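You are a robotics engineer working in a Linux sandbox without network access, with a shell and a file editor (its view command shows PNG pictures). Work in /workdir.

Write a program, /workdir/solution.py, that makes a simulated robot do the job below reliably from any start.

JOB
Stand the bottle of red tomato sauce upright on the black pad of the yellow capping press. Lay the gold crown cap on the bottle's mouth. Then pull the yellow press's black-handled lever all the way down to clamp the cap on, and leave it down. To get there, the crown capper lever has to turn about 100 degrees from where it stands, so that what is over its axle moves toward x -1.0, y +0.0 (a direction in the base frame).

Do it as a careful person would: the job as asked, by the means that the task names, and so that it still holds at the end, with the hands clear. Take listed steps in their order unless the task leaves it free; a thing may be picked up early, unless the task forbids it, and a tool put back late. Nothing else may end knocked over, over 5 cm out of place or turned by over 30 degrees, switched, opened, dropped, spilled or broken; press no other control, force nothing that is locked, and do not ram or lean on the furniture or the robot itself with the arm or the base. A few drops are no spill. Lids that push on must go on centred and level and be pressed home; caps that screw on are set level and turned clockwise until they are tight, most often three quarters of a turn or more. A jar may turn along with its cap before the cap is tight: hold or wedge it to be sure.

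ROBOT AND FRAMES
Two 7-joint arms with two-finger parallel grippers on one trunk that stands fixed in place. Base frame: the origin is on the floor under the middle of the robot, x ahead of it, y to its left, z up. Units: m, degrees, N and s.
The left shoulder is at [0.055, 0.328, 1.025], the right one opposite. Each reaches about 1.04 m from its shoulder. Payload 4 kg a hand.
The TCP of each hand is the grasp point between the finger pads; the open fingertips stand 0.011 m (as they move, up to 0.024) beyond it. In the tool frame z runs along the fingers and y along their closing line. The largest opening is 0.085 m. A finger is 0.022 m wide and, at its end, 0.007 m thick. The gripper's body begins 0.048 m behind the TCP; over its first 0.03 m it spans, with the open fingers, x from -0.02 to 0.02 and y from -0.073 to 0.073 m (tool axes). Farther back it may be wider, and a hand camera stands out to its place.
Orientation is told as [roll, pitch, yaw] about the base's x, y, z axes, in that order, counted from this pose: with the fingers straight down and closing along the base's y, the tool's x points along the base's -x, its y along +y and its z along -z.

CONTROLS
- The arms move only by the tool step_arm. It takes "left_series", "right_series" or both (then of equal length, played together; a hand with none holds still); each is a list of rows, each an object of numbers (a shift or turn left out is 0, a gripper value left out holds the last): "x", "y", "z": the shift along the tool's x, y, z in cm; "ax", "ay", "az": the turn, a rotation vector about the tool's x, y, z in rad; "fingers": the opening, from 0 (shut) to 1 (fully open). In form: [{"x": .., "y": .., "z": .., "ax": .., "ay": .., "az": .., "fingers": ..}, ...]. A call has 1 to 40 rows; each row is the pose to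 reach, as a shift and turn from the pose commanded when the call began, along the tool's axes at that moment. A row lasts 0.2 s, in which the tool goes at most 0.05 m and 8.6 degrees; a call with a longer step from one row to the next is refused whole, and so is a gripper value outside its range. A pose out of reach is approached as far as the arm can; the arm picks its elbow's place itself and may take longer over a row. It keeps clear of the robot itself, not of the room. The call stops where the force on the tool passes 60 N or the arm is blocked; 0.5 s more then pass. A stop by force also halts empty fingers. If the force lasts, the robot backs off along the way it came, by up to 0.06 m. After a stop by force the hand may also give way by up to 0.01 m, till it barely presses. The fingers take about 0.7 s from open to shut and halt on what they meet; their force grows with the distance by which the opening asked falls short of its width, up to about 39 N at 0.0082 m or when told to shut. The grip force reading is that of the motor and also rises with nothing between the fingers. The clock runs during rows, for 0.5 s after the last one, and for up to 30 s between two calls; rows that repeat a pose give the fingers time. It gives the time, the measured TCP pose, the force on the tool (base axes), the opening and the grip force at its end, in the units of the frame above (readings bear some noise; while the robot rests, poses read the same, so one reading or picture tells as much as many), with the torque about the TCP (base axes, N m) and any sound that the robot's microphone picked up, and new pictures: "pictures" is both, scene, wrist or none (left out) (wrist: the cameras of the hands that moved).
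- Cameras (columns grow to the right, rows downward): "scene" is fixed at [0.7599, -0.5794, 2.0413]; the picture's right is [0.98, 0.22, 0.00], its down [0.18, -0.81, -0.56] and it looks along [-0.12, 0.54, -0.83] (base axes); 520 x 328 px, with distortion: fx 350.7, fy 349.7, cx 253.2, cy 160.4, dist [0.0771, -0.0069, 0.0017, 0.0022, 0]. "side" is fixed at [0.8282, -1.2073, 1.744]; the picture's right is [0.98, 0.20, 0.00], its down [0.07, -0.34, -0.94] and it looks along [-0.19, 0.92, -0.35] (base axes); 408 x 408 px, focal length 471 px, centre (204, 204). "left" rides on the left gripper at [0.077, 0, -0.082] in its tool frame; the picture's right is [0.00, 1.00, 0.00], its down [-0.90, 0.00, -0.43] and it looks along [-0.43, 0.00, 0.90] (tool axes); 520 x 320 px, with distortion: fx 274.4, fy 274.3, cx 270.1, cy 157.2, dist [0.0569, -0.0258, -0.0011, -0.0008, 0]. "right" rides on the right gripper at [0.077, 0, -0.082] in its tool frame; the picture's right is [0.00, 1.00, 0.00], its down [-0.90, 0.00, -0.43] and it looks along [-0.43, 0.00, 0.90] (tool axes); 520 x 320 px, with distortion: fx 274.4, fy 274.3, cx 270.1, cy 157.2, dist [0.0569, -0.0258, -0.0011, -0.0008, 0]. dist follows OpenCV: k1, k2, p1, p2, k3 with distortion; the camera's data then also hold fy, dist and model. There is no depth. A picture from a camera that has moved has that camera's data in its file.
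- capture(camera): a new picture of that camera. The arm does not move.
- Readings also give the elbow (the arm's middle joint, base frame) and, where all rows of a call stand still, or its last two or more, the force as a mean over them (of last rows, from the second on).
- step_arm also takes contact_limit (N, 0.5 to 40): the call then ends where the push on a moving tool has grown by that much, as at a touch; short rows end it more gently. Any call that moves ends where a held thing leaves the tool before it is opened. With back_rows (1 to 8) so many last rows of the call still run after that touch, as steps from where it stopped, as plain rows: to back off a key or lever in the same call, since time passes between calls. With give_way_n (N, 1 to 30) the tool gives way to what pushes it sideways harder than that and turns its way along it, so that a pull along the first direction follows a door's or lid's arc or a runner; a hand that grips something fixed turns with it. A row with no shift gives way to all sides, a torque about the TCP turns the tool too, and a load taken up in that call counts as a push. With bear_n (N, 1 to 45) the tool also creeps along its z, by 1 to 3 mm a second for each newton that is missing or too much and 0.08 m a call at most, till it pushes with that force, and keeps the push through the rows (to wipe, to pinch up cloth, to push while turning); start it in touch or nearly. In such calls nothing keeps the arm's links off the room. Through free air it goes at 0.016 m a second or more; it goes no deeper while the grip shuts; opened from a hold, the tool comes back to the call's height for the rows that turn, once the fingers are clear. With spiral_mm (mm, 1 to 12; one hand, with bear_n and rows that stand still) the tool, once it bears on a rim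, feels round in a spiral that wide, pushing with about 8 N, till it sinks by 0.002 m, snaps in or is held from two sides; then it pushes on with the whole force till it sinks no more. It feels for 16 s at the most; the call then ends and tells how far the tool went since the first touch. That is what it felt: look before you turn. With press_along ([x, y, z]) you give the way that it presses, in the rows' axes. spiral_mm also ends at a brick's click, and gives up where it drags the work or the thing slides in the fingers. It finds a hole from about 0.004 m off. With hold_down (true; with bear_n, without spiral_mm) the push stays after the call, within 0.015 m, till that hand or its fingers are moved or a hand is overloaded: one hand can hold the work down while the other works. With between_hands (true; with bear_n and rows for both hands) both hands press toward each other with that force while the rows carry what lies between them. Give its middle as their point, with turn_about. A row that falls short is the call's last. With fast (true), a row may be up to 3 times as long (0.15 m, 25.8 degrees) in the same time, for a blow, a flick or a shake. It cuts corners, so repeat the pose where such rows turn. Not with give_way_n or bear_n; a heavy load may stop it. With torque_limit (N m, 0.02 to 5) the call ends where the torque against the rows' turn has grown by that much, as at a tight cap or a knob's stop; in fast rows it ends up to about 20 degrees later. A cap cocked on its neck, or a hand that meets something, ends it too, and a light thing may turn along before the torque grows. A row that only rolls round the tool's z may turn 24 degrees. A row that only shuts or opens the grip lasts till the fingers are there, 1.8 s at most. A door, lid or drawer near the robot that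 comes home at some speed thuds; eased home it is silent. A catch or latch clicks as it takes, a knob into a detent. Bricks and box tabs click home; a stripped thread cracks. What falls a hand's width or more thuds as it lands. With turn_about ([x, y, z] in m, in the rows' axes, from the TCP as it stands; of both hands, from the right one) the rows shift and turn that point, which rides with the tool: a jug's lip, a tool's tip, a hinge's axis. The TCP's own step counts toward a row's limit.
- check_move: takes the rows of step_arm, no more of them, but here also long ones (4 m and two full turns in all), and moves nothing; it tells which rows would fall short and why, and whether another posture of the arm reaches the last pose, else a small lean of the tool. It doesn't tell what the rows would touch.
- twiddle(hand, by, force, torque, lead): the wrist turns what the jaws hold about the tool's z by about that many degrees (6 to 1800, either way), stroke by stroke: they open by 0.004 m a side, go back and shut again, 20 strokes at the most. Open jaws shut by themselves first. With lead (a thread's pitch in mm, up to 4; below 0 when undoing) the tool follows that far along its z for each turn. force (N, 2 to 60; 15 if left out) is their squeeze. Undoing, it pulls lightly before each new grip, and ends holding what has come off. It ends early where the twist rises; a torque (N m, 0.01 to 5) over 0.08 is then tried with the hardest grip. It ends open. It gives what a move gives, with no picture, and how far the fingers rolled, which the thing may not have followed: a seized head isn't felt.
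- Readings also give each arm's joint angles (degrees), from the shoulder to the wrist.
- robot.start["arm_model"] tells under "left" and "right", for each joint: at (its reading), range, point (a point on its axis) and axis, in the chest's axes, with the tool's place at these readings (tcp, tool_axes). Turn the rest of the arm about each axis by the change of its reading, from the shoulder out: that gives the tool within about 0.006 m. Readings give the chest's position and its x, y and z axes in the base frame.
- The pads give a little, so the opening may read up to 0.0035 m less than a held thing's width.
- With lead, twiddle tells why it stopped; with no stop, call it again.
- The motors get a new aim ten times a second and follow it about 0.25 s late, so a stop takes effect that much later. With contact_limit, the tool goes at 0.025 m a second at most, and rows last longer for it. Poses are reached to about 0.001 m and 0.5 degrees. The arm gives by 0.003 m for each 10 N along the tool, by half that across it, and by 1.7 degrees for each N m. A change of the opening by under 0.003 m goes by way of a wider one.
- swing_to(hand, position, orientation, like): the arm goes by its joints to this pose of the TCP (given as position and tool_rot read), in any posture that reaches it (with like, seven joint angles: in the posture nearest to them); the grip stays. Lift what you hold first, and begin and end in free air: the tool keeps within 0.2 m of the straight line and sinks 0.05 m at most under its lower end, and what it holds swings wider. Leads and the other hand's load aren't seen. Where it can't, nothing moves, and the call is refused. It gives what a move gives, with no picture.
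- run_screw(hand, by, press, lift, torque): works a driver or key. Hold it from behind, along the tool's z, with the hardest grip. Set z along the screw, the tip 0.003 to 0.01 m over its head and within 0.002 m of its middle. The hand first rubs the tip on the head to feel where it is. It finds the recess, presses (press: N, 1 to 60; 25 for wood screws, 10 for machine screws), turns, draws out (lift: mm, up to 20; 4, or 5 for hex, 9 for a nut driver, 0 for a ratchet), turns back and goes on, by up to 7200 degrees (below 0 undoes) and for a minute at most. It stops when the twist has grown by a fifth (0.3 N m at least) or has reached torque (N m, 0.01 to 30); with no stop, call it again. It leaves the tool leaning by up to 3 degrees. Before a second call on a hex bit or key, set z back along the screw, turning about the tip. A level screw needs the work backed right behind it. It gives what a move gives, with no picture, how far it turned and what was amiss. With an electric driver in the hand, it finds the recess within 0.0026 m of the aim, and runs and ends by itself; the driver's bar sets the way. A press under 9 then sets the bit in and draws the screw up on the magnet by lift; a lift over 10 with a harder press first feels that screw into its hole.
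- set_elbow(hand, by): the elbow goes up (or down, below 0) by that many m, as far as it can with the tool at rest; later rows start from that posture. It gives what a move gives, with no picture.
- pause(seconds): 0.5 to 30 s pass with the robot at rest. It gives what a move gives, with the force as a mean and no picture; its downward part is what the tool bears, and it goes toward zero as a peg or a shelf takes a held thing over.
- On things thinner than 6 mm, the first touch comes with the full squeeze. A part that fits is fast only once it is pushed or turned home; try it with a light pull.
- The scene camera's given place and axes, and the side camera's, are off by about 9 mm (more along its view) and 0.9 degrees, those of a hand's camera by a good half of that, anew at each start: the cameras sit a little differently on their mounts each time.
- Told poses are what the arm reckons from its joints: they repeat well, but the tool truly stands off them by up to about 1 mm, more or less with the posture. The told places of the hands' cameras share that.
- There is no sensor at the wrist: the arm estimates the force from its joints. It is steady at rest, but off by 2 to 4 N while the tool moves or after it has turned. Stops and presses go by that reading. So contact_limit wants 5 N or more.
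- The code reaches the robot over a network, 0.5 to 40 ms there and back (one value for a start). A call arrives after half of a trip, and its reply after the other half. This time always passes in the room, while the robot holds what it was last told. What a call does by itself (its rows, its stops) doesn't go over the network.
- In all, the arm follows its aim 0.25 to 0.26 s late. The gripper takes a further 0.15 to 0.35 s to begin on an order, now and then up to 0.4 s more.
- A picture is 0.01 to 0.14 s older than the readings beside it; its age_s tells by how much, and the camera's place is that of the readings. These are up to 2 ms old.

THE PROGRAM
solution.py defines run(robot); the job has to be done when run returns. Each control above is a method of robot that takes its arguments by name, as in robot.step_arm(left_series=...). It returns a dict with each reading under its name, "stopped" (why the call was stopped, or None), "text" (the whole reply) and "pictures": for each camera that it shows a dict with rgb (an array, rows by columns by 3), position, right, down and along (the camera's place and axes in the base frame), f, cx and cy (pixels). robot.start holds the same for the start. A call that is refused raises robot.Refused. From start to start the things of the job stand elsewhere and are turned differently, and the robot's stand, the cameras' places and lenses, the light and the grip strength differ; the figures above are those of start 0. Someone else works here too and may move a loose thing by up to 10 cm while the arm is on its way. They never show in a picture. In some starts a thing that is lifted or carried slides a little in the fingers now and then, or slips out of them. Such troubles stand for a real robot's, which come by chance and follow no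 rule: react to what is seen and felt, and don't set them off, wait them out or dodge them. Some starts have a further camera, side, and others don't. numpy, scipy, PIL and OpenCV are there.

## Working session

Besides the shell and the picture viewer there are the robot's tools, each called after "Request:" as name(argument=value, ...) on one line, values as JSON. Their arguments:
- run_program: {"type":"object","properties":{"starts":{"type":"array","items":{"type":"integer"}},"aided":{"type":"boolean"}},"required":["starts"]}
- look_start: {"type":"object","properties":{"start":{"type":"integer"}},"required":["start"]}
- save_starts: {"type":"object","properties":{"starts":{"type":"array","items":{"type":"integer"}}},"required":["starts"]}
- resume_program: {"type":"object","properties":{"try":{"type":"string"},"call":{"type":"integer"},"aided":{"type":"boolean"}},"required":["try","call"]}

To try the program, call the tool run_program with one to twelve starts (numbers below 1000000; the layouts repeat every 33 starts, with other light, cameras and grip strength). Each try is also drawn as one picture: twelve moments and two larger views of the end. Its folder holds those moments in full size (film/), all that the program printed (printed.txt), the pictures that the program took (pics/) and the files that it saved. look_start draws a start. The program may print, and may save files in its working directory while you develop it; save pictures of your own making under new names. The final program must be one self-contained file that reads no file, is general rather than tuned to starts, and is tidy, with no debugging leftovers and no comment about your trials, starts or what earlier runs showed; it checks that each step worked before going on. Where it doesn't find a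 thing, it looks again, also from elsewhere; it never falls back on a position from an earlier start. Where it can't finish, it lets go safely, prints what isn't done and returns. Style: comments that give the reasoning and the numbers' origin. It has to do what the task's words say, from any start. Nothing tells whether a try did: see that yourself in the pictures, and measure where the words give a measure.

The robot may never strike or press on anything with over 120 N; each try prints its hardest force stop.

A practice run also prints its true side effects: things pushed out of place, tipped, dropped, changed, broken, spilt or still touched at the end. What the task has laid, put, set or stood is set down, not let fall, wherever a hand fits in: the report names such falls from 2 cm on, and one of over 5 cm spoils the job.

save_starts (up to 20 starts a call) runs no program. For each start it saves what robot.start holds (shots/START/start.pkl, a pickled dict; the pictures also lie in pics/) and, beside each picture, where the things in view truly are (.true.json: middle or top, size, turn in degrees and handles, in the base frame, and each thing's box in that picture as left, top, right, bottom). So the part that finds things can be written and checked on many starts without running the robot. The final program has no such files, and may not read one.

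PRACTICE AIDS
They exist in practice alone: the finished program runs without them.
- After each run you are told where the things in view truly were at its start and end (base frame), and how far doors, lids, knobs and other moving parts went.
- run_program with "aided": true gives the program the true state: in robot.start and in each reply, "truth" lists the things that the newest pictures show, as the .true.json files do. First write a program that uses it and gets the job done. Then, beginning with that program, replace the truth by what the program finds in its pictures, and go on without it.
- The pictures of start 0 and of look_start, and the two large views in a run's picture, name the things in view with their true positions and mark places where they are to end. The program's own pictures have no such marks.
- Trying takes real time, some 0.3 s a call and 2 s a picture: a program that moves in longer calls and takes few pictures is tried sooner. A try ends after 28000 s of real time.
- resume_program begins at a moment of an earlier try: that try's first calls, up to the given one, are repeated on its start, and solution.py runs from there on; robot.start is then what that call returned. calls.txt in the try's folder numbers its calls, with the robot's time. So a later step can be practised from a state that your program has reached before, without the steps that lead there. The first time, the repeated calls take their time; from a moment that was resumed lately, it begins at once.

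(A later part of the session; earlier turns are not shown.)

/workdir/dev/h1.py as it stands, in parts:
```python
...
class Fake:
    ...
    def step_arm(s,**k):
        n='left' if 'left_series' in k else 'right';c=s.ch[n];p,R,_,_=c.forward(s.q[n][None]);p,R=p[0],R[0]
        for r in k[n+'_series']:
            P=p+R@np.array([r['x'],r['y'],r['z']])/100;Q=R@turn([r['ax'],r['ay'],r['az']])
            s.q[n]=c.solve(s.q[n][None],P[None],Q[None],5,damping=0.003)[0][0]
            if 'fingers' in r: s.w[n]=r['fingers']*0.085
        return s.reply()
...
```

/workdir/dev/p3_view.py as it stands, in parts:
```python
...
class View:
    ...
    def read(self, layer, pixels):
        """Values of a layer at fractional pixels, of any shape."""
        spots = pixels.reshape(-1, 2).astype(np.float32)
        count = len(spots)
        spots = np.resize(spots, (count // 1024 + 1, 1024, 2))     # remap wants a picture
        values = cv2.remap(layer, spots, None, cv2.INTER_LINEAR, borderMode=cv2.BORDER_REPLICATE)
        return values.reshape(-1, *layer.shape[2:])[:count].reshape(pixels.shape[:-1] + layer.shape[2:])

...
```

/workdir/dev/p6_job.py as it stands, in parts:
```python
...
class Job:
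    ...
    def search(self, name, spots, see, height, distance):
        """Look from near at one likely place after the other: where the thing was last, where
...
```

View /workdir/runs/038_start1021/film.png

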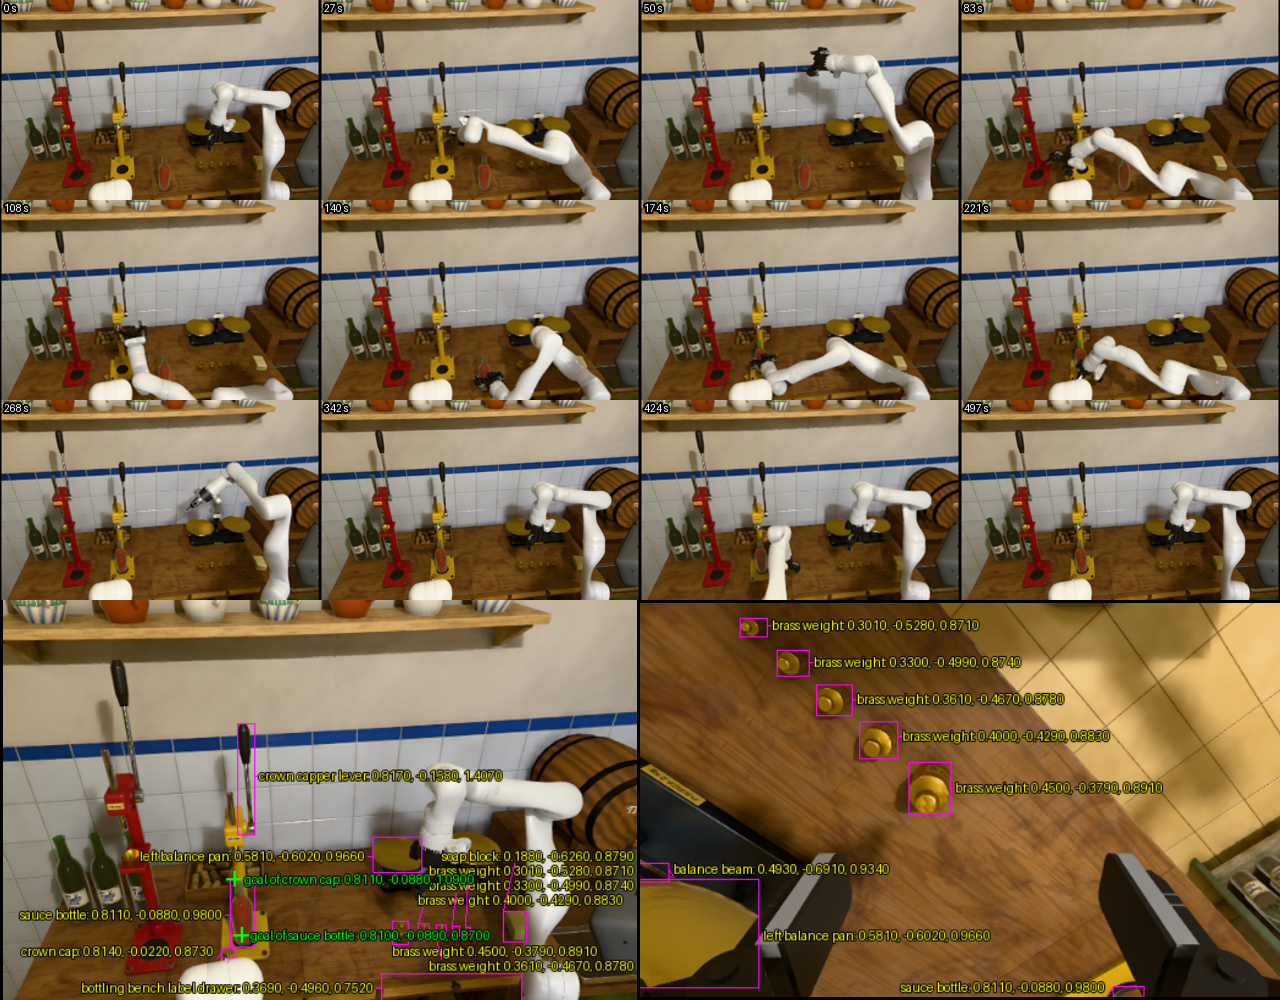

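```bash
cd /workdir/runs; for r in 038_start1021 038_start1026; do echo == $r; awk '{printf "%s:%s%s ", $1,$2,substr($4,1,2); if (NF>4) {for(i=5;i<=NF;i++) printf "%s ", $i}}' $r/calls.txt | sed 's/:\([0-9]*\)\.[0-9]/:\1/g' | fold -w 220; echo; ls $r/pics | grep png | tr '\n' ' '; echo; done
```

```text
== 038_start1021
1:2sw 2:3sw 3:5sw 4:6st 5:6ca 6:9sw 7:12sw 8:13st 9:13ca 10:17sw 11:20sw 12:23sw 13:24st 14:24ca 15:27sw 16:30sw 17:30st 18:30ca 19:31ca 20:31ca 21:34sw 22:36sw 23:38sw 24:39st 25:39ca 26:43sw 27:45sw 28:47sw 29:49sw 30:
51sw 31:54sw 32:56sw 33:58sw 34:61sw 35:63sw 36:63st 37:63ca 38:66sw 39:69sw 40:70st 41:70ca 42:72sw 43:74sw 44:76sw 45:78sw 46:79st 47:79ca 48:82sw 49:84sw 50:87sw 51:88st 52:88ca 53:91sw 54:93sw 55:96sw 56:97st 57:97ca
 58:100sw 59:103sw 60:104st 61:104ca 62:107sw 63:110sw 64:111sw 65:115sw 66:118sw 67:120sw 68:124sw 69:127sw 70:130sw 71:132sw 72:134sw 73:135st 74:135ca 75:137st 76:137ca 77:140st 78:141pa 79:143st 80:144st 81:145pa 82:
146st 83:147pa 84:148st 85:150pa 86:151st 87:152pa 88:153st 89:154pa 90:155st 91:156pa 92:157st 93:158pa 94:159st 95:160pa 96:161st 97:163pa 98:164st 99:165pa 100:167st 101:168pa 102:171st 103:172st 104:174st 105:176st 1
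06:176ca 107:176ca 108:176ca 109:180sw 110:182sw 111:184sw 112:185st 113:185ca 114:198st 115:199sw 116:200st 117:200ca 118:203st 119:207st 120:208st 121:208ca 122:208ca 123:212sw 124:217sw 125:218st 126:218ca 127:221st 1
28:222sw 129:223st 130:223ca 131:225st 132:225ca 133:226st 134:228st 135:229st 136:230st 137:232st 138:233st 139:233ca 140:235st 141:237st 142:239st 143:240st 144:240ca 145:240ca 146:242sw 147:245sw 148:247sw 149:249st 1
50:249ca 151:251sw 152:253sw 153:256sw 154:260sw 155:260st 156:260ca 157:264sw 158:265sw 159:267sw 160:269sw 161:271sw 162:273sw 163:276sw 164:276st 165:276ca 166:281sw 167:284sw 168:285st 169:285ca 170:288sw 171:289st 1
72:289ca 173:292sw 174:295sw 175:298sw 176:299st 177:299ca 178:302sw 179:304sw 180:307sw 181:309sw 182:310st 183:310ca 184:312sw 185:314sw 186:317sw 187:319sw 188:319st 189:319ca 190:324sw 191:326sw 192:327st 193:327ca 1
94:331sw 195:334sw 196:334st 197:334ca 198:338sw 199:341sw 200:341ca 201:341ca 202:344sw 203:346sw 204:349sw 205:351sw 206:353sw 207:355sw 208:356st 209:356ca 210:358sw 211:360sw 212:362sw 213:363st 214:363ca 215:366sw 2
16:369sw 217:370st 218:370ca 219:373sw 220:374sw 221:377sw 222:380sw 223:381st 224:381ca 225:384sw 226:387sw 227:388st 228:388ca 229:390sw 230:391st 231:391ca 232:394sw 233:395st 234:395ca 235:397sw 236:400sw 237:402sw 2
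38:403st 239:403ca 240:406sw 241:407sw 242:410sw 243:413sw 244:416sw 245:417st 246:417ca 247:420sw 248:421st 249:421ca 250:423sw 251:424st 252:424ca 253:427sw 254:429sw 255:430st 256:430ca 257:433sw 258:435sw 259:438sw 2
60:440sw 261:441st 262:441ca 263:444sw 264:447sw 265:450sw 266:453sw 267:454sw 268:457sw 269:458sw 270:460sw 271:461st 272:461ca 273:466sw 274:469sw 275:472sw 276:474sw 277:477sw 278:480sw 279:482sw 280:485sw 281:486st 2
82:486ca 283:489sw 284:492sw 285:493st 286:493ca 287:495sw 288:497sw 
000_left.png 000_right.png 000_scene.png 000_side.png 006_right.png 011_right.png 017_right.png 022_right.png 023_scene.png 024_side.png 030_right.png 046_right.png 051_right.png 058_right.png 065_right.png 071_right.png 076_right.png 093_right.png 095_right.png 130_right.png 131_scene.png 132_side.png 137_right.png 142_right.png 146_scene.png 147_side.png 151_right.png 156_right.png 158_right.png 166_right.png 171_scene.png 172_side.png 177_right.png 184_right.png 194_right.png 199_right.png 202_right.png 207_right.png 214_right.png 221_right.png 225_right.png 229_right.png 233_scene.png 234_side.png 242_left.png 248_left.png 252_left.png 259_left.png 263_left.png 266_left.png 269_left.png 275_left.png 282_left.png 285_left.png 289_left.png 293_left.png 299_left.png 311_left.png 322_right.png 326_right.png 
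== 038_start1026
1:2sw 2:4sw 3:6sw 4:7st 5:7ca 6:11sw 7:11st 8:11ca 9:15sw 10:17sw 11:19sw 12:20st 13:20ca 14:23sw 15:25sw 16:26st 17:26ca 18:26ca 19:26ca 20:31sw 21:31st 22:31ca 23:35sw 24:36st 25:36ca 26:39sw 27:40st 28:40ca 29:43sw 30
:45sw 31:46st 32:46ca 33:49sw 34:51sw 35:52st 36:52ca 37:55sw 38:57sw 39:60sw 40:61st 41:61ca 42:65sw 43:68sw 44:71sw 45:74sw 46:75st 47:75ca 48:76st 49:79sw 50:80st 51:80ca 52:82st 53:82ca 54:84st 55:85pa 56:87st 57:88s
t 58:89pa 59:90st 60:91pa 61:92st 62:93pa 63:95st 64:96pa 65:97st 66:98pa 67:99st 68:100pa 69:101st 70:102pa 71:103st 72:104pa 73:105st 74:106pa 75:107st 76:108pa 77:109st 78:110pa 79:113st 80:114st 81:116st 82:118st 83:
118ca 84:120sw 85:121st 86:121ca 87:123st 88:123ca 89:125st 90:126pa 91:127st 92:128st 93:129pa 94:130st 95:131pa 96:132st 97:133pa 98:135st 99:136st 100:137st 101:139st 102:139ca 103:139ca 104:139ca 105:143sw 106:145sw 
107:146st 108:146ca 109:149sw 110:151sw 111:154sw 112:156sw 113:158sw 114:161sw 115:162sw 116:163sw 117:166sw 118:168sw 119:169st 120:169ca 121:172sw 122:173st 123:173ca 124:176sw 125:179sw 126:180st 127:180ca 128:182sw 
129:186sw 130:189sw 131:193sw 132:193st 133:193ca 134:196sw 135:199sw 136:200st 137:200ca 138:203sw 139:205sw 140:207sw 141:210sw 142:211sw 143:212st 144:212ca 145:214st 146:218sw 147:219sw 148:222sw 149:223sw 150:226sw 
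151:227sw 152:229sw 153:232sw 154:235sw 155:238sw 156:239sw 157:241sw 158:242sw 159:245sw 160:246sw 161:247st 162:247ca 163:249st 164:249ca 165:251st 166:255st 167:257sw 168:259sw 169:262sw 170:264sw 171:265st 172:265ca 
173:268st 174:272st 175:272st 176:272ca 177:272ca 178:277sw 179:279st 180:279ca 181:288st 182:289sw 183:290st 184:290ca 185:292st 186:296st 187:297st 188:297ca 189:297ca 190:301sw 191:303st 192:303ca 193:306st 194:308sw 
195:308st 196:308ca 197:310st 198:310ca 199:312st 200:313st 201:314st 202:316st 203:320st 204:321st 205:321ca 206:323st 207:325st 208:326st 209:328st 210:330st 211:330ca 212:331st 213:333st 214:336sw 215:339sw 216:342sw 
217:344sw 218:346sw 219:348sw 220:350sw 221:352sw 222:355sw 223:357sw 224:359sw 225:360sw 226:363sw 227:370sw 228:372sw 229:374sw 230:377sw 231:381sw 232:381st 233:383st 234:385st 235:389st 236:391st 237:392st 238:397st 
239:398st 240:400st 241:401st 242:404st 243:407sw 244:409sw 245:411sw 246:414sw 247:414st 248:415st 249:420st 250:426st 251:427st 252:430sw 253:433sw 254:436sw 255:437sw 256:439sw 257:441sw 
000_left.png 000_right.png 000_scene.png 000_side.png 006_right.png 009_right.png 015_right.png 020_right.png 021_scene.png 022_side.png 026_right.png 029_right.png 033_right.png 038_right.png 043_right.png 049_right.png 057_right.png 062_right.png 064_right.png 100_right.png 104_right.png 106_right.png 122_right.png 123_scene.png 124_side.png 128_right.png 143_left.png 146_left.png 151_left.png 158_left.png 163_left.png 171_left.png 191_left.png 193_left.png 203_left.png 207_scene.png 208_side.png 211_left.png 216_left.png 220_scene.png 221_side.png 224_left.png 228_left.png 230_left.png 238_left.png 244_left.png 
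```

```bash
cd /workdir; cat mont.py; sed -n 128,146p runs/038_start1021/calls.txt; python3 - <<'E'
import cv2,numpy as np
from mont import mont
ims=[cv2.imread(f'runs/038_start1021/pics/{n}.png') for n in('156_right','158_right','166_right','177_right','184_right','194_right')]
cv2.imwrite('m.png',np.vstack([np.hstack(ims[i:i+2]) for i in(0,2,4)]))
E
```

```text
import sys,cv2,numpy as np
def mont(files,out,cols,scale=1.0,labels=None):
    ims=[]
    for i,f in enumerate(files):
        im=cv2.imread(f) if isinstance(f,str) else f
        if im is None: continue
        im=cv2.resize(im,None,fx=scale,fy=scale,interpolation=cv2.INTER_CUBIC if scale>1 else cv2.INTER_AREA)
        lab=labels[i] if labels else (f[-34:] if isinstance(f,str) else '')
        cv2.putText(im,str(lab),(3,14),0,0.45,(0,255,255),1)
        ims.append(im)
    H=max(i.shape[0] for i in ims);W=max(i.shape[1] for i in ims)
    rows=(len(ims)+cols-1)//cols
    o=np.zeros((rows*H,cols*W,3),np.uint8)
    for k,i in enumerate(ims):
        o[k//cols*H:k//cols*H+i.shape[0],k%cols*W:k%cols*W+i.shape[1]]=i
    cv2.imwrite(out,o)
if __name__=='__main__':
    mont(sys.argv[4:],sys.argv[1],int(sys.argv[2]),float(sys.argv[3]))
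128 222.7 s swing_to
129 223.5 s step_arm
130 223.5 s capture
131 225.5 s step_arm
132 225.5 s capture
133 226.8 s step_arm
134 228.1 s step_arm
135 229.0 s step_arm
136 230.6 s step_arm
137 232.1 s step_arm
138 233.4 s step_arm
139 233.4 s capture
140 235.8 s step_arm
141 237.9 s step_arm
142 239.7 s step_arm
143 240.4 s step_arm
144 240.4 s capture
145 240.5 s capture
146 242.3 s swing_to
```

View /workdir/m.png

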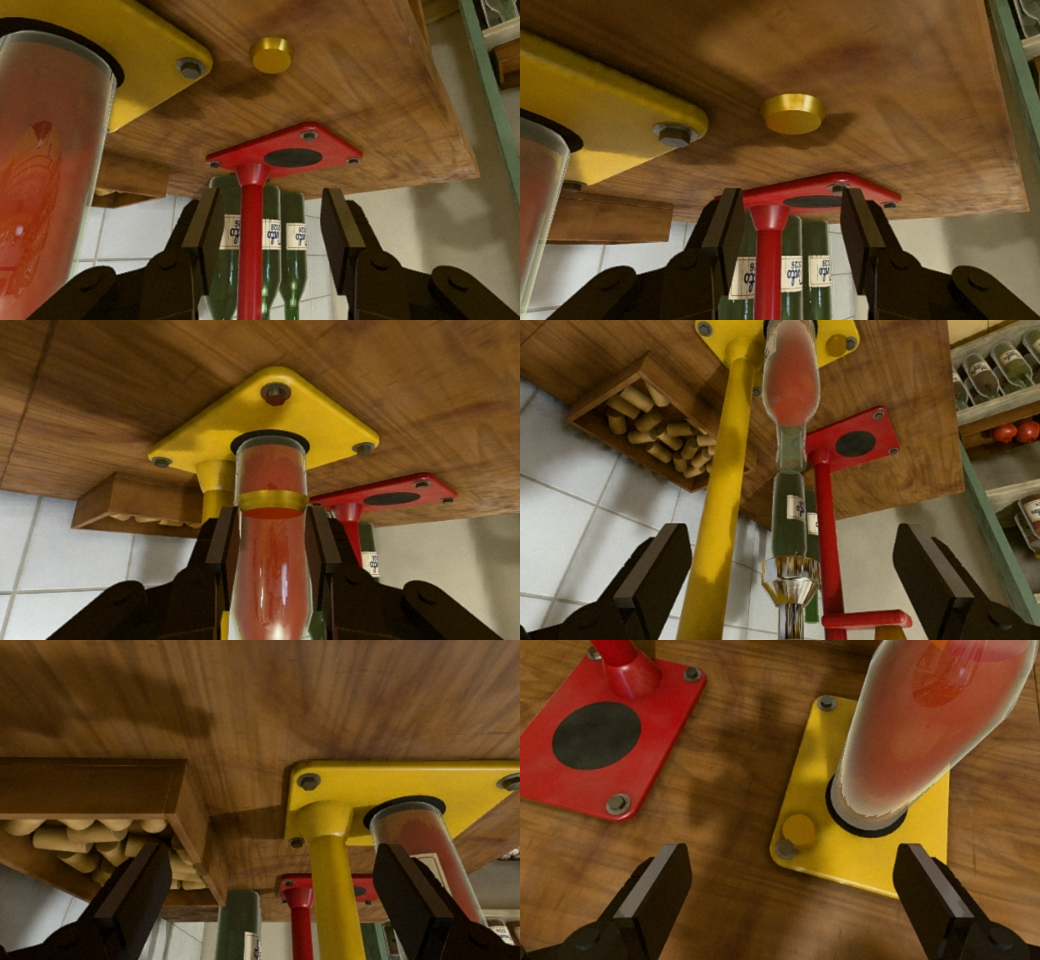

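```bash
cd /workdir; cat > solution.py <<'E'
import numpy as np
def run(robot):
    s=robot.start
    print(s.get('stopped'));print(s.get('text','')[:900])
    for cam in('right','scene'):
        r=robot.capture(camera=cam)
        print([(t['name'],t.get('centre'),t.get('tilt')) for t in r.get('truth',[]) if t['name'] in('crown cap','sauce bottle')])
E
```

```text
(no output)
```

Request:
resume_program(try="038_start1021", call=141, aided=true)

```text
start 1021: the program ran to its end; ended at 238 s after 2 calls; force stops 0; side effects: chapa17 was dropped, not set down; picture: runs/039_start1021/film.png
truly, at the start (base frame, m): sauce bottle middle [0.548, -0.148, 0.97], turned 28.0 degrees; capper bottle stand top [0.81, -0.089, 0.87], turned -135.0 degrees; crown cap middle [0.849, 0.0, 0.863], turned 127.0 degrees; first sauce bottle mouth top [0.548, -0.148, 1.08], turned 28.0 degrees; crown capper lever middle [0.817, -0.158, 1.407], turned to 0.0 degrees (shut 0.0, open 105.0); brass weight middle [0.45, -0.379, 0.891], turned -135.0 degrees; brass weight middle [0.4, -0.429, 0.883], turned -135.0 degrees; brass weight middle [0.361, -0.467, 0.878], turned -135.0 degrees; brass weight middle [0.33, -0.499, 0.874], turned -135.0 degrees; brass weight middle [0.301, -0.528, 0.871], turned -135.0 degrees; left balance pan middle [0.581, -0.602, 0.966], slid to 0.0 (shut 0.0, open 0.02); bottling bench label drawer middle [0.369, -0.496, 0.752], slid to 0.0 (shut 0.0, open 0.234); balance beam middle [0.493, -0.691, 0.934], turned to 0.0 degrees (shut 0.0, open 8.0); soap block middle [0.188, -0.626, 0.879], turned -55.0 degrees
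truly, at the end (base frame, m): sauce bottle middle [0.811, -0.088, 0.98], turned 26.0 degrees; capper bottle stand top [0.81, -0.089, 0.87], turned -135.0 degrees; crown cap middle [0.814, -0.022, 0.873], turned -93.0 degrees; first sauce bottle mouth top [0.811, -0.088, 1.09], turned 26.0 degrees; crown capper lever middle [0.817, -0.158, 1.407], turned to 0.0 degrees (shut 0.0, open 105.0); crown capper ram middle [0.81, -0.089, 1.243], slid to 0.0 (shut 0.0, open 0.088); cork middle [0.95, -0.264, 0.88], turned -75.0 degrees; cork middle [1.042, -0.183, 0.88], turned 24.0 degrees; cork middle [1.029, -0.234, 0.88], turned -158.0 degrees; cork middle [0.975, -0.297, 0.88], turned -37.0 degrees; cork middle [1.066, -0.163, 0.88], turned 18.0 degrees; cork middle [1.086, -0.133, 0.88], turned 60.0 degrees; bottle corker ram middle [0.994, 0.095, 1.398], slid to 0.0 (shut 0.0, open 0.1); cork middle [1.023, -0.288, 0.88], turned 52.0 degrees; wooden tray middle [1.051, -0.245, 0.885], turned -135.0 degrees; cork middle [0.997, -0.321, 0.88], turned -35.0 degrees
truly, parts that move: crown capper lever turns from 0 (shut) to 105 (open) degrees: 0 at the start, 0 to 0 on the way, 0 at the end; left balance pan slides from 0 (shut) to 20 (open) mm: 0 at the start, 0 to 0 on the way, 0 at the end; bottling bench label drawer slides from 0 (shut) to 234 (open) mm: 0 at the start, 0 to 0 on the way, 0 at the end; balance beam turns from 0 (shut) to 8 (open) degrees: 0 at the start, 0 to 0 on the way, 0 at the end; crown capper ram slides from 0 (shut) to 88 (open) mm: 0 at the start, 0 to 0 on the way, 0 at the end; bottle corker ram slides from 0 (shut) to 100 (open) mm: 0 at the start, 0 to 0 on the way, 0 at the end; bottling bench cap drawer slides from 0 (shut) to 234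 (open) mm: 0 at the start, 0 to 0 on the way, 0 at the end; bottle corker lever turns from 0 (shut) to 105 (open) degrees: 0 at the start, 0 to 0 on the way, 0 at the end
stopped in row 6 (right hand): the held thing left the tool; the commanded pose is now the measured one
time_s: 237.9
left_position: [0.3738, 0.3353, 1.1296]
left_tool_rot: [0.0, -0.1, 0.1]
left_contact_force: [0.6, -0.3, -1.4]
left_moment: [-0.06, -0.11, 0.07]
left_grip_width: 0.0852
left_finger_force: 0.1
left_joint angles: [109.1, -33.3, 66.5, 92.8, 30.8, 100.2, 139.5]
left_elbow: [0.143, 0.5411, 1.3799]
right_position: [0.8024, -0.0888, 1.1212]
right_tool_rot: [0.0, -45.0, -0.3]
right_contact_force: [-0.1, 1.0, -1.9]
right_moment: [-0.35, -0.05, -0.03]
right_grip_width: 0.0
right_finger_force: 33.4
right_joint angles: [51.4, 51.0, 74.7, 55.3, 128.4, -56.1, 2.6]
right_elbow: [0.2742, -0.0779, 1.2851]
right joints allow a turn about the tool's z of: [180.0, -190.0]
chest position: [-0.0, 0.0001, 1.0247]
chest axes: [[1.0, 0.0, 0.0], [0.0, 1.0, 0.0], [0.0, 0.0, 1.0]]
heard: thud
stopped in row 6 (right hand): the held thing left the tool; the commanded pose is now the measured one
[('sauce bottle', [0.811, -0.088, 0.98], 0), ('crown cap', [0.814, -0.023, 0.874], 3)]
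[('sauce bottle', [0.811, -0.088, 0.98], 0), ('crown cap', [0.814, -0.022, 0.873], 1)]
```

Request:
resume_program(try="038_start1021", call=140, aided=true)

```text
start 1021: the program ran to its end; ended at 236 s after 2 calls; force stops 0; side effects: chapa17 is still touched; picture: runs/040_start1021/film.png
truly, at the start (base frame, m): sauce bottle middle [0.548, -0.148, 0.97], turned 28.0 degrees; capper bottle stand top [0.81, -0.089, 0.87], turned -135.0 degrees; crown cap middle [0.849, 0.0, 0.863], turned 127.0 degrees; first sauce bottle mouth top [0.548, -0.148, 1.08], turned 28.0 degrees; crown capper lever middle [0.817, -0.158, 1.407], turned to 0.0 degrees (shut 0.0, open 105.0); brass weight middle [0.45, -0.379, 0.891], turned -135.0 degrees; brass weight middle [0.4, -0.429, 0.883], turned -135.0 degrees; brass weight middle [0.361, -0.467, 0.878], turned -135.0 degrees; brass weight middle [0.33, -0.499, 0.874], turned -135.0 degrees; brass weight middle [0.301, -0.528, 0.871], turned -135.0 degrees; left balance pan middle [0.581, -0.602, 0.966], slid to 0.0 (shut 0.0, open 0.02); bottling bench label drawer middle [0.369, -0.496, 0.752], slid to 0.0 (shut 0.0, open 0.234); balance beam middle [0.493, -0.691, 0.934], turned to 0.0 degrees (shut 0.0, open 8.0); soap block middle [0.188, -0.626, 0.879], turned -55.0 degrees
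truly, at the end (base frame, m): sauce bottle middle [0.811, -0.088, 0.98], turned 26.0 degrees; capper bottle stand top [0.81, -0.089, 0.87], turned -135.0 degrees; crown cap middle [0.701, -0.089, 1.105], turned 122.0 degrees; first sauce bottle mouth top [0.811, -0.088, 1.09], turned 26.0 degrees; crown capper lever middle [0.817, -0.158, 1.407], turned to 0.0 degrees (shut 0.0, open 105.0); crown capper ram middle [0.81, -0.089, 1.243], slid to 0.0 (shut 0.0, open 0.088); bottling bench cap drawer middle [0.68, -0.185, 0.752], slid to 0.0 (shut 0.0, open 0.234); cork middle [0.95, -0.264, 0.88], turned -75.0 degrees; cork middle [0.975, -0.297, 0.88], turned -37.0 degrees; cork middle [1.042, -0.183, 0.88], turned 24.0 degrees; cork middle [1.029, -0.234, 0.88], turned -158.0 degrees; bottle corker ram middle [0.994, 0.095, 1.398], slid to 0.0 (shut 0.0, open 0.1)
truly, parts that move: crown capper lever turns from 0 (shut) to 105 (open) degrees: 0 at the start, 0 to 0 on the way, 0 at the end; left balance pan slides from 0 (shut) to 20 (open) mm: 0 at the start, 0 to 0 on the way, 0 at the end; bottling bench label drawer slides from 0 (shut) to 234 (open) mm: 0 at the start, 0 to 0 on the way, 0 at the end; balance beam turns from 0 (shut) to 8 (open) degrees: 0 at the start, 0 to 0 on the way, 0 at the end; crown capper ram slides from 0 (shut) to 88 (open) mm: 0 at the start, 0 to 0 on the way, 0 at the end; bottle corker ram slides from 0 (shut) to 100 (open) mm: 0 at the start, 0 to 0 on the way, 0 at the end; bottling bench cap drawer slides from 0 (shut) to 234 (open) mm: 0 at the start, 0 to 0 on the way, 0 at the end; bottle corker lever turns from 0 (shut) to 105 (open) degrees: 0 at the start, 0 to 0 on the way, 0 at the end
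None
time_s: 235.8
left_position: [0.3738, 0.3353, 1.1296]
left_tool_rot: [0.0, 0.0, 0.0]
left_contact_force: [-0.9, -0.7, -0.8]
left_moment: [0.03, -0.23, 0.13]
left_grip_width: 0.0852
left_finger_force: 0.1
left_joint angles: [109.1, -33.3, 66.5, 92.8, 30.8, 100.2, 139.5]
left_elbow: [0.143, 0.5411, 1.3799]
right_position: [0.6923, -0.0885, 1.1266]
right_tool_rot: [0.1, -45.1, -0.3]
right_contact_force: [0.0, 0.0, -2.4]
right_moment: [-0.28, -0.24, -0.03]
right_grip_width: 0.032
right_finger_force: 43.6
right_joint angles: [71.7, 42.1, 82.7, 79.3, 133.1, -48.3, 7.2]
right_elbow: [0.1602, -0.0609, 1.3331]
right joints allow a turn about the tool's z of: [190.0, -190.0]
chest position: [-0.0, 0.0001, 1.0247]
chest axes: [[1.0, 0.0, 0.0], [0.0, 1.0, 0.0], [0.0, 0.0, 1.0]]
[('sauce bottle', [0.811, -0.088, 0.98], 0), ('crown cap', [0.701, -0.089, 1.105], 0)]
[('sauce bottle', [0.811, -0.088, 0.98], 0), ('crown cap', [0.701, -0.089, 1.105], 0)]
```

```bash
cd /workdir; cat > solution.py <<'E'
import numpy as np
def run(robot):
    d=np.array([0.1101,-0.0003,-0.004])/11
    c,s=np.cos(np.pi/4),np.sin(np.pi/4)
    R=np.array([[-c,0,s],[0,1,0],[-s,0,-c]])
    for k in range(11):
        v=100*R.T@d
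        r=robot.step_arm(right_series=[dict(x=v[0],y=v[1],z=v[2])],pictures='wrist')
        print(r['time_s'],r['right_position'],r['right_grip_width'],r['stopped'],[(t.get('centre'),t.get('tilt')) for t in r.get('truth',[]) if t['name'] in('crown cap',)])
E
```

```text
(no output)
```

Request:
resume_program(try="038_start1021", call=140, aided=true)

```text
start 1021: the program ran to its end; ended at 245 s after 11 calls; force stops 0; side effects: chapa17 is still touched; picture: runs/041_start1021/film.png
truly, at the start (base frame, m): sauce bottle middle [0.548, -0.148, 0.97], turned 28.0 degrees; capper bottle stand top [0.81, -0.089, 0.87], turned -135.0 degrees; crown cap middle [0.849, 0.0, 0.863], turned 127.0 degrees; first sauce bottle mouth top [0.548, -0.148, 1.08], turned 28.0 degrees; crown capper lever middle [0.817, -0.158, 1.407], turned to 0.0 degrees (shut 0.0, open 105.0); brass weight middle [0.45, -0.379, 0.891], turned -135.0 degrees; brass weight middle [0.4, -0.429, 0.883], turned -135.0 degrees; brass weight middle [0.361, -0.467, 0.878], turned -135.0 degrees; brass weight middle [0.33, -0.499, 0.874], turned -135.0 degrees; brass weight middle [0.301, -0.528, 0.871], turned -135.0 degrees; left balance pan middle [0.581, -0.602, 0.966], slid to 0.0 (shut 0.0, open 0.02); bottling bench label drawer middle [0.369, -0.496, 0.752], slid to 0.0 (shut 0.0, open 0.234); balance beam middle [0.493, -0.691, 0.934], turned to 0.0 degrees (shut 0.0, open 8.0); soap block middle [0.188, -0.626, 0.879], turned -55.0 degrees
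truly, at the end (base frame, m): sauce bottle middle [0.811, -0.088, 0.98], turned 26.0 degrees; capper bottle stand top [0.81, -0.089, 0.87], turned -135.0 degrees; crown cap middle [0.81, -0.088, 1.1], turned 122.0 degrees; first sauce bottle mouth top [0.811, -0.088, 1.09], turned 26.0 degrees; crown capper lever middle [0.817, -0.158, 1.407], turned to 0.0 degrees (shut 0.0, open 105.0); crown capper ram middle [0.81, -0.089, 1.243], slid to 0.0 (shut 0.0, open 0.088); cork middle [0.95, -0.264, 0.88], turned -75.0 degrees; cork middle [1.042, -0.183, 0.88], turned 24.0 degrees; cork middle [1.029, -0.234, 0.88], turned -158.0 degrees; cork middle [0.975, -0.297, 0.88], turned -37.0 degrees; cork middle [1.066, -0.163, 0.88], turned 18.0 degrees; cork middle [1.086, -0.133, 0.88], turned 60.0 degrees; bottle corker ram middle [0.994, 0.095, 1.398], slid to 0.0 (shut 0.0, open 0.1); cork middle [1.023, -0.288, 0.88], turned 52.0 degrees; wooden tray middle [1.051, -0.245, 0.885], turned -135.0 degrees; cork middle [0.997, -0.321, 0.88], turned -35.0 degrees
truly, parts that move: crown capper lever turns from 0 (shut) to 105 (open) degrees: 0 at the start, 0 to 0 on the way, 0 at the end; left balance pan slides from 0 (shut) to 20 (open) mm: 0 at the start, 0 to 0 on the way, 0 at the end; bottling bench label drawer slides from 0 (shut) to 234 (open) mm: 0 at the start, 0 to 0 on the way, 0 at the end; balance beam turns from 0 (shut) to 8 (open) degrees: 0 at the start, 0 to 0 on the way, 0 at the end; crown capper ram slides from 0 (shut) to 88 (open) mm: 0 at the start, 0 to 0 on the way, 0 at the end; bottling bench cap drawer slides from 0 (shut) to 234 (open) mm: 0 at the start, 0 to 0 on the way, 0 at the end; bottle corker ram slides from 0 (shut) to 100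 (open) mm: 0 at the start, 0 to 0 on the way, 0 at the end
236.7 [0.7025, -0.0887, 1.1256] 0.032 None [([0.711, -0.089, 1.104], 0)]
237.5 [0.7129, -0.0887, 1.1247] 0.032 None [([0.721, -0.089, 1.103], 0)]
238.2 [0.7224, -0.0883, 1.1249] 0.032 None [([0.731, -0.088, 1.103], 0)]
239.1 [0.7324, -0.0888, 1.1243] 0.032 None [([0.741, -0.089, 1.103], 0)]
240.0 [0.7421, -0.0884, 1.1241] 0.032 None [([0.751, -0.088, 1.102], 0)]
240.8 [0.7524, -0.0886, 1.1238] 0.032 None [([0.761, -0.089, 1.102], 0)]
241.5 [0.7625, -0.0885, 1.1236] 0.032 None [([0.771, -0.089, 1.102], 0)]
242.2 [0.7721, -0.0884, 1.1229] 0.032 None [([0.781, -0.089, 1.101], 0)]
243.1 [0.7824, -0.0887, 1.1225] 0.032 None [([0.791, -0.089, 1.101], 0)]
243.9 [0.7924, -0.0888, 1.1228] 0.032 None [([0.801, -0.089, 1.101], 0)]
244.6 [0.8018, -0.0883, 1.1215] 0.032 None [([0.81, -0.088, 1.1], 0)]
```

```bash
cd /workdir; cat > solution.py <<'E'
import numpy as np
def run(robot):
    d=np.array([0.1101,-0.0003,-0.004])/6
    c,s=np.cos(np.pi/4),np.sin(np.pi/4)
    R=np.array([[-c,0,s],[0,1,0],[-s,0,-c]])
    for k in range(9):
        v=100*R.T@d*(-1)**k
        r=robot.step_arm(right_series=[dict(x=v[0]*j,y=v[1]*j,z=v[2]*j) for j in range(1,7)],pictures='wrist')
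        print(r['time_s'],r['right_position'],r['right_grip_width'],r['stopped'],[(t.get('centre'),t.get('tilt')) for t in r.get('truth',[]) if t['name'] in('crown cap',)])
        if r['stopped']: break
E
```

```text
(no output)
```

Request:
resume_program(try="038_start1021", call=140, aided=true)

```text
start 1021: the program ran to its end; ended at 238 s after 1 calls; force stops 0; side effects: chapa17 was dropped, not set down; picture: runs/042_start1021/film.png
truly, at the start (base frame, m): sauce bottle middle [0.548, -0.148, 0.97], turned 28.0 degrees; capper bottle stand top [0.81, -0.089, 0.87], turned -135.0 degrees; crown cap middle [0.849, 0.0, 0.863], turned 127.0 degrees; first sauce bottle mouth top [0.548, -0.148, 1.08], turned 28.0 degrees; crown capper lever middle [0.817, -0.158, 1.407], turned to 0.0 degrees (shut 0.0, open 105.0); brass weight middle [0.45, -0.379, 0.891], turned -135.0 degrees; brass weight middle [0.4, -0.429, 0.883], turned -135.0 degrees; brass weight middle [0.361, -0.467, 0.878], turned -135.0 degrees; brass weight middle [0.33, -0.499, 0.874], turned -135.0 degrees; brass weight middle [0.301, -0.528, 0.871], turned -135.0 degrees; left balance pan middle [0.581, -0.602, 0.966], slid to 0.0 (shut 0.0, open 0.02); bottling bench label drawer middle [0.369, -0.496, 0.752], slid to 0.0 (shut 0.0, open 0.234); balance beam middle [0.493, -0.691, 0.934], turned to 0.0 degrees (shut 0.0, open 8.0); soap block middle [0.188, -0.626, 0.879], turned -55.0 degrees
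truly, at the end (base frame, m): sauce bottle middle [0.811, -0.088, 0.98], turned 26.0 degrees; capper bottle stand top [0.81, -0.089, 0.87], turned -135.0 degrees; crown cap middle [0.803, -0.241, 0.863], turned -85.0 degrees; first sauce bottle mouth top [0.811, -0.088, 1.09], turned 26.0 degrees; crown capper lever middle [0.817, -0.158, 1.407], turned to 0.0 degrees (shut 0.0, open 105.0); crown capper ram middle [0.81, -0.089, 1.243], slid to 0.0 (shut 0.0, open 0.088); cork middle [0.95, -0.264, 0.88], turned -75.0 degrees; cork middle [1.042, -0.183, 0.88], turned 24.0 degrees; cork middle [0.975, -0.297, 0.88], turned -37.0 degrees; cork middle [1.029, -0.234, 0.88], turned -158.0 degrees; cork middle [1.066, -0.163, 0.88], turned 18.0 degrees; cork middle [1.086, -0.133, 0.88], turned 60.0 degrees; bottling bench cap drawer middle [0.68, -0.185, 0.752], slid to 0.0 (shut 0.0, open 0.234); cork middle [1.023, -0.288, 0.88], turned 52.0 degrees; bottle corker ram middle [0.994, 0.095, 1.398], slid to 0.0 (shut 0.0, open 0.1); wooden tray middle [1.051, -0.245, 0.885], turned -135.0 degrees
truly, parts that move: crown capper lever turns from 0 (shut) to 105 (open) degrees: 0 at the start, 0 to 0 on the way, 0 at the end; left balance pan slides from 0 (shut) to 20 (open) mm: 0 at the start, 0 to 0 on the way, 0 at the end; bottling bench label drawer slides from 0 (shut) to 234 (open) mm: 0 at the start, 0 to 0 on the way, 0 at the end; balance beam turns from 0 (shut) to 8 (open) degrees: 0 at the start, 0 to 0 on the way, 0 at the end; crown capper ram slides from 0 (shut) to 88 (open) mm: 0 at the start, 0 to 0 on the way, 0 at the end; bottling bench cap drawer slides from 0 (shut) to 234 (open) mm: 0 at the start, 0 to 0 on the way, 0 at the end; bottle corker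 ram slides from 0 (shut) to 100 (open) mm: 0 at the start, 0 to 0 on the way, 0 at the end
237.6 [0.7806, -0.0906, 1.1202] 0.0 stopped in row 6 (right hand): the held thing left the tool; the commanded pose is now the measured one []
```

```bash
cd /workdir; cat > solution.py <<'E'
import numpy as np
def run(robot):
    c,s=np.cos(np.pi/4),np.sin(np.pi/4)
    R=np.array([[-c,0,s],[0,1,0],[-s,0,-c]])
    def go(d,n,**k):
        v=100*R.T@np.array(d)/n
        r=robot.step_arm(right_series=[dict(x=v[0]*j,y=v[1]*j,z=v[2]*j) for j in range(1,n+1)],pictures='wrist',**k)
        print(r['time_s'],r['right_position'],r['right_tool_rot'],r['right_joint angles'],r['right_grip_width'],r['stopped'],[(t.get('centre'),t.get('tilt')) for t in r.get('truth',[]) if t['name'] in('crown cap',)])
        return r['stopped']
    d=np.array([0.1101,-0.0003,-0.004])
    go((0,0,0.012),1)
    for k in range(5):
        if go(d,6) or go(-d,6) or go((0,0,-0.003),1): break
E
```

```text
(no output)
```

Request:
resume_program(try="038_start1021", call=140, aided=true)

```text
start 1021: the program ran to its end; ended at 258 s after 16 calls; force stops 0; side effects: chapa17 is still touched; picture: runs/043_start1021/film.png
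truly, at the start (base frame, m): sauce bottle middle [0.548, -0.148, 0.97], turned 28.0 degrees; capper bottle stand top [0.81, -0.089, 0.87], turned -135.0 degrees; crown cap middle [0.849, 0.0, 0.863], turned 127.0 degrees; first sauce bottle mouth top [0.548, -0.148, 1.08], turned 28.0 degrees; crown capper lever middle [0.817, -0.158, 1.407], turned to 0.0 degrees (shut 0.0, open 105.0); brass weight middle [0.45, -0.379, 0.891], turned -135.0 degrees; brass weight middle [0.4, -0.429, 0.883], turned -135.0 degrees; brass weight middle [0.361, -0.467, 0.878], turned -135.0 degrees; brass weight middle [0.33, -0.499, 0.874], turned -135.0 degrees; brass weight middle [0.301, -0.528, 0.871], turned -135.0 degrees; left balance pan middle [0.581, -0.602, 0.966], slid to 0.0 (shut 0.0, open 0.02); bottling bench label drawer middle [0.369, -0.496, 0.752], slid to 0.0 (shut 0.0, open 0.234); balance beam middle [0.493, -0.691, 0.934], turned to 0.0 degrees (shut 0.0, open 8.0); soap block middle [0.188, -0.626, 0.879], turned -55.0 degrees
truly, at the end (base frame, m): sauce bottle middle [0.811, -0.088, 0.98], turned 26.0 degrees; capper bottle stand top [0.81, -0.089, 0.87], turned -135.0 degrees; crown cap middle [0.702, -0.088, 1.102], turned 108.0 degrees; first sauce bottle mouth top [0.811, -0.088, 1.09], turned 26.0 degrees; crown capper lever middle [0.817, -0.158, 1.407], turned to 0.0 degrees (shut 0.0, open 105.0); crown capper ram middle [0.81, -0.089, 1.243], slid to 0.0 (shut 0.0, open 0.088); bottling bench cap drawer middle [0.68, -0.185, 0.752], slid to 0.0 (shut 0.0, open 0.234); cork middle [0.95, -0.264, 0.88], turned -75.0 degrees; cork middle [0.975, -0.297, 0.88], turned -37.0 degrees; cork middle [1.042, -0.183, 0.88], turned 24.0 degrees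; cork middle [1.029, -0.234, 0.88], turned -158.0 degrees; bottle corker ram middle [0.994, 0.095, 1.398], slid to 0.0 (shut 0.0, open 0.1); brass weight middle [0.45, -0.379, 0.891], turned -135.0 degrees
truly, parts that move: crown capper lever turns from 0 (shut) to 105 (open) degrees: 0 at the start, 0 to 0 on the way, 0 at the end; left balance pan slides from 0 (shut) to 20 (open) mm: 0 at the start, 0 to 0 on the way, 0 at the end; bottling bench label drawer slides from 0 (shut) to 234 (open) mm: 0 at the start, 0 to 0 on the way, 0 at the end; balance beam turns from 0 (shut) to 8 (open) degrees: 0 at the start, 0 to 0 on the way, 0 at the end; crown capper ram slides from 0 (shut) to 88 (open) mm: 0 at the start, 0 to 0 on the way, 0 at the end; bottling bench cap drawer slides from 0 (shut) to 234 (open) mm: 0 at the start, 0 to 0 on the way, 0 at the end; bottle corker ram slides from 0 (shut) to 100 (open) mm: 0 at the start, 0 to 0 on the way, 0 at the end
236.6 [0.6924, -0.0889, 1.1383] [0.0, -45.0, -0.2] [71.5, 41.7, 83.3, 77.5, 133.8, -50.0, 6.5] 0.032 None [([0.701, -0.089, 1.117], 0)]
238.3 [0.8011, -0.0885, 1.134] [0.0, -46.0, -0.2] [51.9, 50.3, 75.4, 55.1, 128.6, -56.0, 2.5] 0.032 None [([0.81, -0.088, 1.113], 1)]
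240.1 [0.6918, -0.0888, 1.1378] [0.0, -45.1, -0.3] [71.6, 41.5, 83.0, 77.8, 134.2, -49.7, 6.3] 0.0304 None [([0.701, -0.089, 1.116], 1)]
240.8 [0.6921, -0.0887, 1.1357] [0.0, -45.0, -0.3] [71.6, 41.6, 82.9, 78.0, 134.0, -49.4, 6.5] 0.0304 None [([0.701, -0.089, 1.114], 1)]
242.6 [0.8012, -0.0883, 1.1314] [0.3, -46.1, -0.4] [52.1, 50.2, 74.9, 55.8, 128.7, -55.1, 2.7] 0.0304 None [([0.81, -0.088, 1.11], 1)]
244.3 [0.692, -0.0886, 1.1358] [0.1, -45.1, -0.3] [71.6, 41.4, 82.6, 78.1, 134.3, -49.2, 6.3] 0.0304 None [([0.701, -0.089, 1.114], 0)]
245.1 [0.692, -0.0884, 1.132] [0.0, -45.0, -0.3] [71.6, 41.6, 82.4, 78.5, 134.1, -48.7, 6.5] 0.0304 None [([0.702, -0.089, 1.11], 0)]
246.8 [0.8009, -0.088, 1.1283] [0.2, -46.1, -0.4] [52.1, 50.2, 74.5, 56.3, 128.9, -54.6, 2.8] 0.0304 None [([0.811, -0.088, 1.107], 1)]
248.6 [0.6923, -0.0887, 1.1325] [0.1, -45.1, -0.3] [71.6, 41.4, 82.2, 78.5, 134.5, -48.7, 6.3] 0.0304 None [([0.702, -0.089, 1.111], 0)]
249.3 [0.6927, -0.0885, 1.1287] [0.0, -45.1, -0.2] [71.5, 41.6, 81.9, 79.0, 134.2, -48.1, 6.6] 0.0304 None [([0.702, -0.089, 1.107], 0)]
251.1 [0.8006, -0.0883, 1.1255] [0.2, -45.9, -0.3] [52.1, 50.2, 74.2, 56.5, 129.1, -54.5, 2.8] 0.0304 None [([0.81, -0.088, 1.104], 1)]
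252.8 [0.6923, -0.0886, 1.1298] [0.0, -45.1, -0.3] [71.7, 41.9, 82.7, 78.9, 133.4, -48.5, 7.0] 0.0304 None [([0.702, -0.089, 1.108], 0)]
253.6 [0.692, -0.0878, 1.1265] [0.0, -45.1, -0.2] [71.9, 42.0, 82.5, 79.4, 133.3, -48.1, 7.1] 0.0304 None [([0.701, -0.088, 1.104], 0)]
255.3 [0.8022, -0.0887, 1.1213] [0.0, -45.0, -0.3] [51.4, 50.9, 74.6, 55.3, 128.5, -56.0, 2.6] 0.0304 None [([0.812, -0.089, 1.1], 0)]
257.1 [0.6924, -0.088, 1.1263] [0.1, -45.1, -0.3] [71.8, 41.9, 82.2, 79.4, 133.6, -47.9, 6.9] 0.0304 None [([0.702, -0.088, 1.104], 0)]
257.8 [0.6927, -0.0881, 1.1235] [0.0, -45.0, -0.3] [71.7, 42.0, 82.0, 79.6, 133.4, -47.6, 7.1] 0.0304 None [([0.702, -0.088, 1.102], 0)]
```

```bash
cd /workdir/runs; python3 - <<'E'
import glob,re
for f in sorted(glob.glob('*/detail.txt')):
    L=open(f).read().split('\n');o=[];g=None
    for l in L:
        m=re.search(r'^\s+grip (0\.0[0-9]+)',l)
        if m: g=float(m.group(1))
        m=re.search(r'carry_cap (\w+) w=([0-9.]+)',l)
        if m:
            if g is not None: o.append('| g%.1f'%(g*1e3));g=None
            o.append('%.1f'%(float(m.group(2))*1e3) if m.group(1)=='True' else 'LOST')
    if o: print(f.split('/')[0][:3],f.split('/')[0][9:],' '.join(o))
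E
```

```text
014 0 | g30.7 30.4 30.4 30.4
015 1 | g31.2 31.2 31.2 31.2
015 2 | g31.7 31.7 30.7 30.7
015 3 | g31.2 30.8 30.8 30.8
015 4 | g31.7 31.7 31.7 31.7
015 5 | g31.3 31.3 31.3 31.3
015 6 | g30.4 30.4 30.4 30.4
015 7 | g61.4 LOST | g31.4 31.4 31.4 30.7
015 8 | g32.1 32.1 31.6 31.6
016 11 | g31.7 31.7 31.7 31.7
016 12 | g30.4 30.4 30.4 30.4
016 13 | g30.8 30.5 30.5 30.5
016 14 | g31.1 30.4 30.4 30.4 | g30.8 30.8 30.8 30.8
016 15 | g30.8 30.8 30.8 30.8
016 17 | g60.7 LOST | g30.7 30.7 30.7 30.7
016 18 | g32.0 30.4 30.4 30.4
016 19 | g30.3 30.3 30.3 30.3
016 20 | g32.1 32.1 32.1 32.1
016 9 | g32.0 32.0 32.0 32.0
019 10 | g32.1 32.1 32.1 32.1
019 16 | g31.6 31.6 31.6 31.6
019 21 | g31.8 31.8 31.8 31.8
019 22 | g32.0 32.0 32.0 32.0
019 23 | g31.3 31.3 31.3 31.3
019 24 | g30.8 LOST | g30.8 30.8 30.8 30.8
019 25 | g30.5 30.5 30.5 30.5
019 31 | g32.0 32.0 32.0 32.0
020 26 | g30.8 30.4 30.4 30.4
020 27 | g61.6 LOST | g31.2 31.2 31.2 31.2
020 28 | g31.2 31.2 31.2 31.2
020 29 | g31.2 31.2 31.2 30.3
020 30 | g31.3 31.3 31.3 31.3
020 32 | g31.5 31.5 31.5 31.5
020 58 | g31.4 31.4 31.4 30.7
020 64 | g32.0 32.0 32.0 32.0
024 0 | g30.4 LOST
024 16 | g31.3 31.3 31.3
024 2 | g30.7 30.7 30.7
025 16 | g31.6 31.6 31.6 | g31.6 31.6 31.6 | g30.7 30.7 30.7 30.7
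025 18 | g31.4 LOST | g30.4 30.4 30.4 | g30.7 30.7 30.7 | g31.7 31.7 31.7 31.7
025 2 | g60.4 LOST | g31.7 31.7 31.7 | g31.4 31.4 31.4 | g31.7 31.7 31.7 31.7
025 7 | g30.4 28.5 LOST | g31.4 31.4 31.4 31.4
027 121 | g31.5 31.5 31.5 31.5
031 121 | g31.9 31.9 31.9 31.9
032 3 | g31.2 31.2 31.2 31.2
032 5 | g32.0 32.0 32.0 32.0
036 204 | g31.2 30.8 30.8 30.8
036 222 | g30.8 30.8 30.8 30.8
036 228 | g31.7 31.7 31.7 31.7
037 204 | g30.8 30.8 30.8 30.8 | g31.2 31.2
037 222 | g31.2 31.2 31.2 31.2 | g31.6 31.6
037 3 | g31.2 31.2 31.2 31.2 | g31.2 31.2
037 9 | g32.0 32.0 32.0 32.0 | g30.8 30.8
```

```bash
cd /workdir; cat > solution.py <<'E'
import numpy as np
def run(robot):
    c,s=np.cos(np.pi/4),np.sin(np.pi/4)
    R=np.array([[-c,0,s],[0,1,0],[-s,0,-c]])
    def go(d,n,**k):
        v=100*R.T@np.array(d)/n
        r=robot.step_arm(right_series=[dict(x=v[0]*j,y=v[1]*j,z=v[2]*j) for j in range(1,n+1)],pictures='wrist',**k)
        print(r['time_s'],r['right_position'],r['right_tool_rot'],r['right_grip_width'],r['stopped'],[(t.get('centre'),t.get('tilt')) for t in r.get('truth',[]) if t['name'] in('crown cap',)])
        return r['stopped']
    d=np.array([-0.1101,-0.0003,-0.004])
    for k in range(3):
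        if go(d,6) or go(-d,6): break
E
```

```text
(no output)
```

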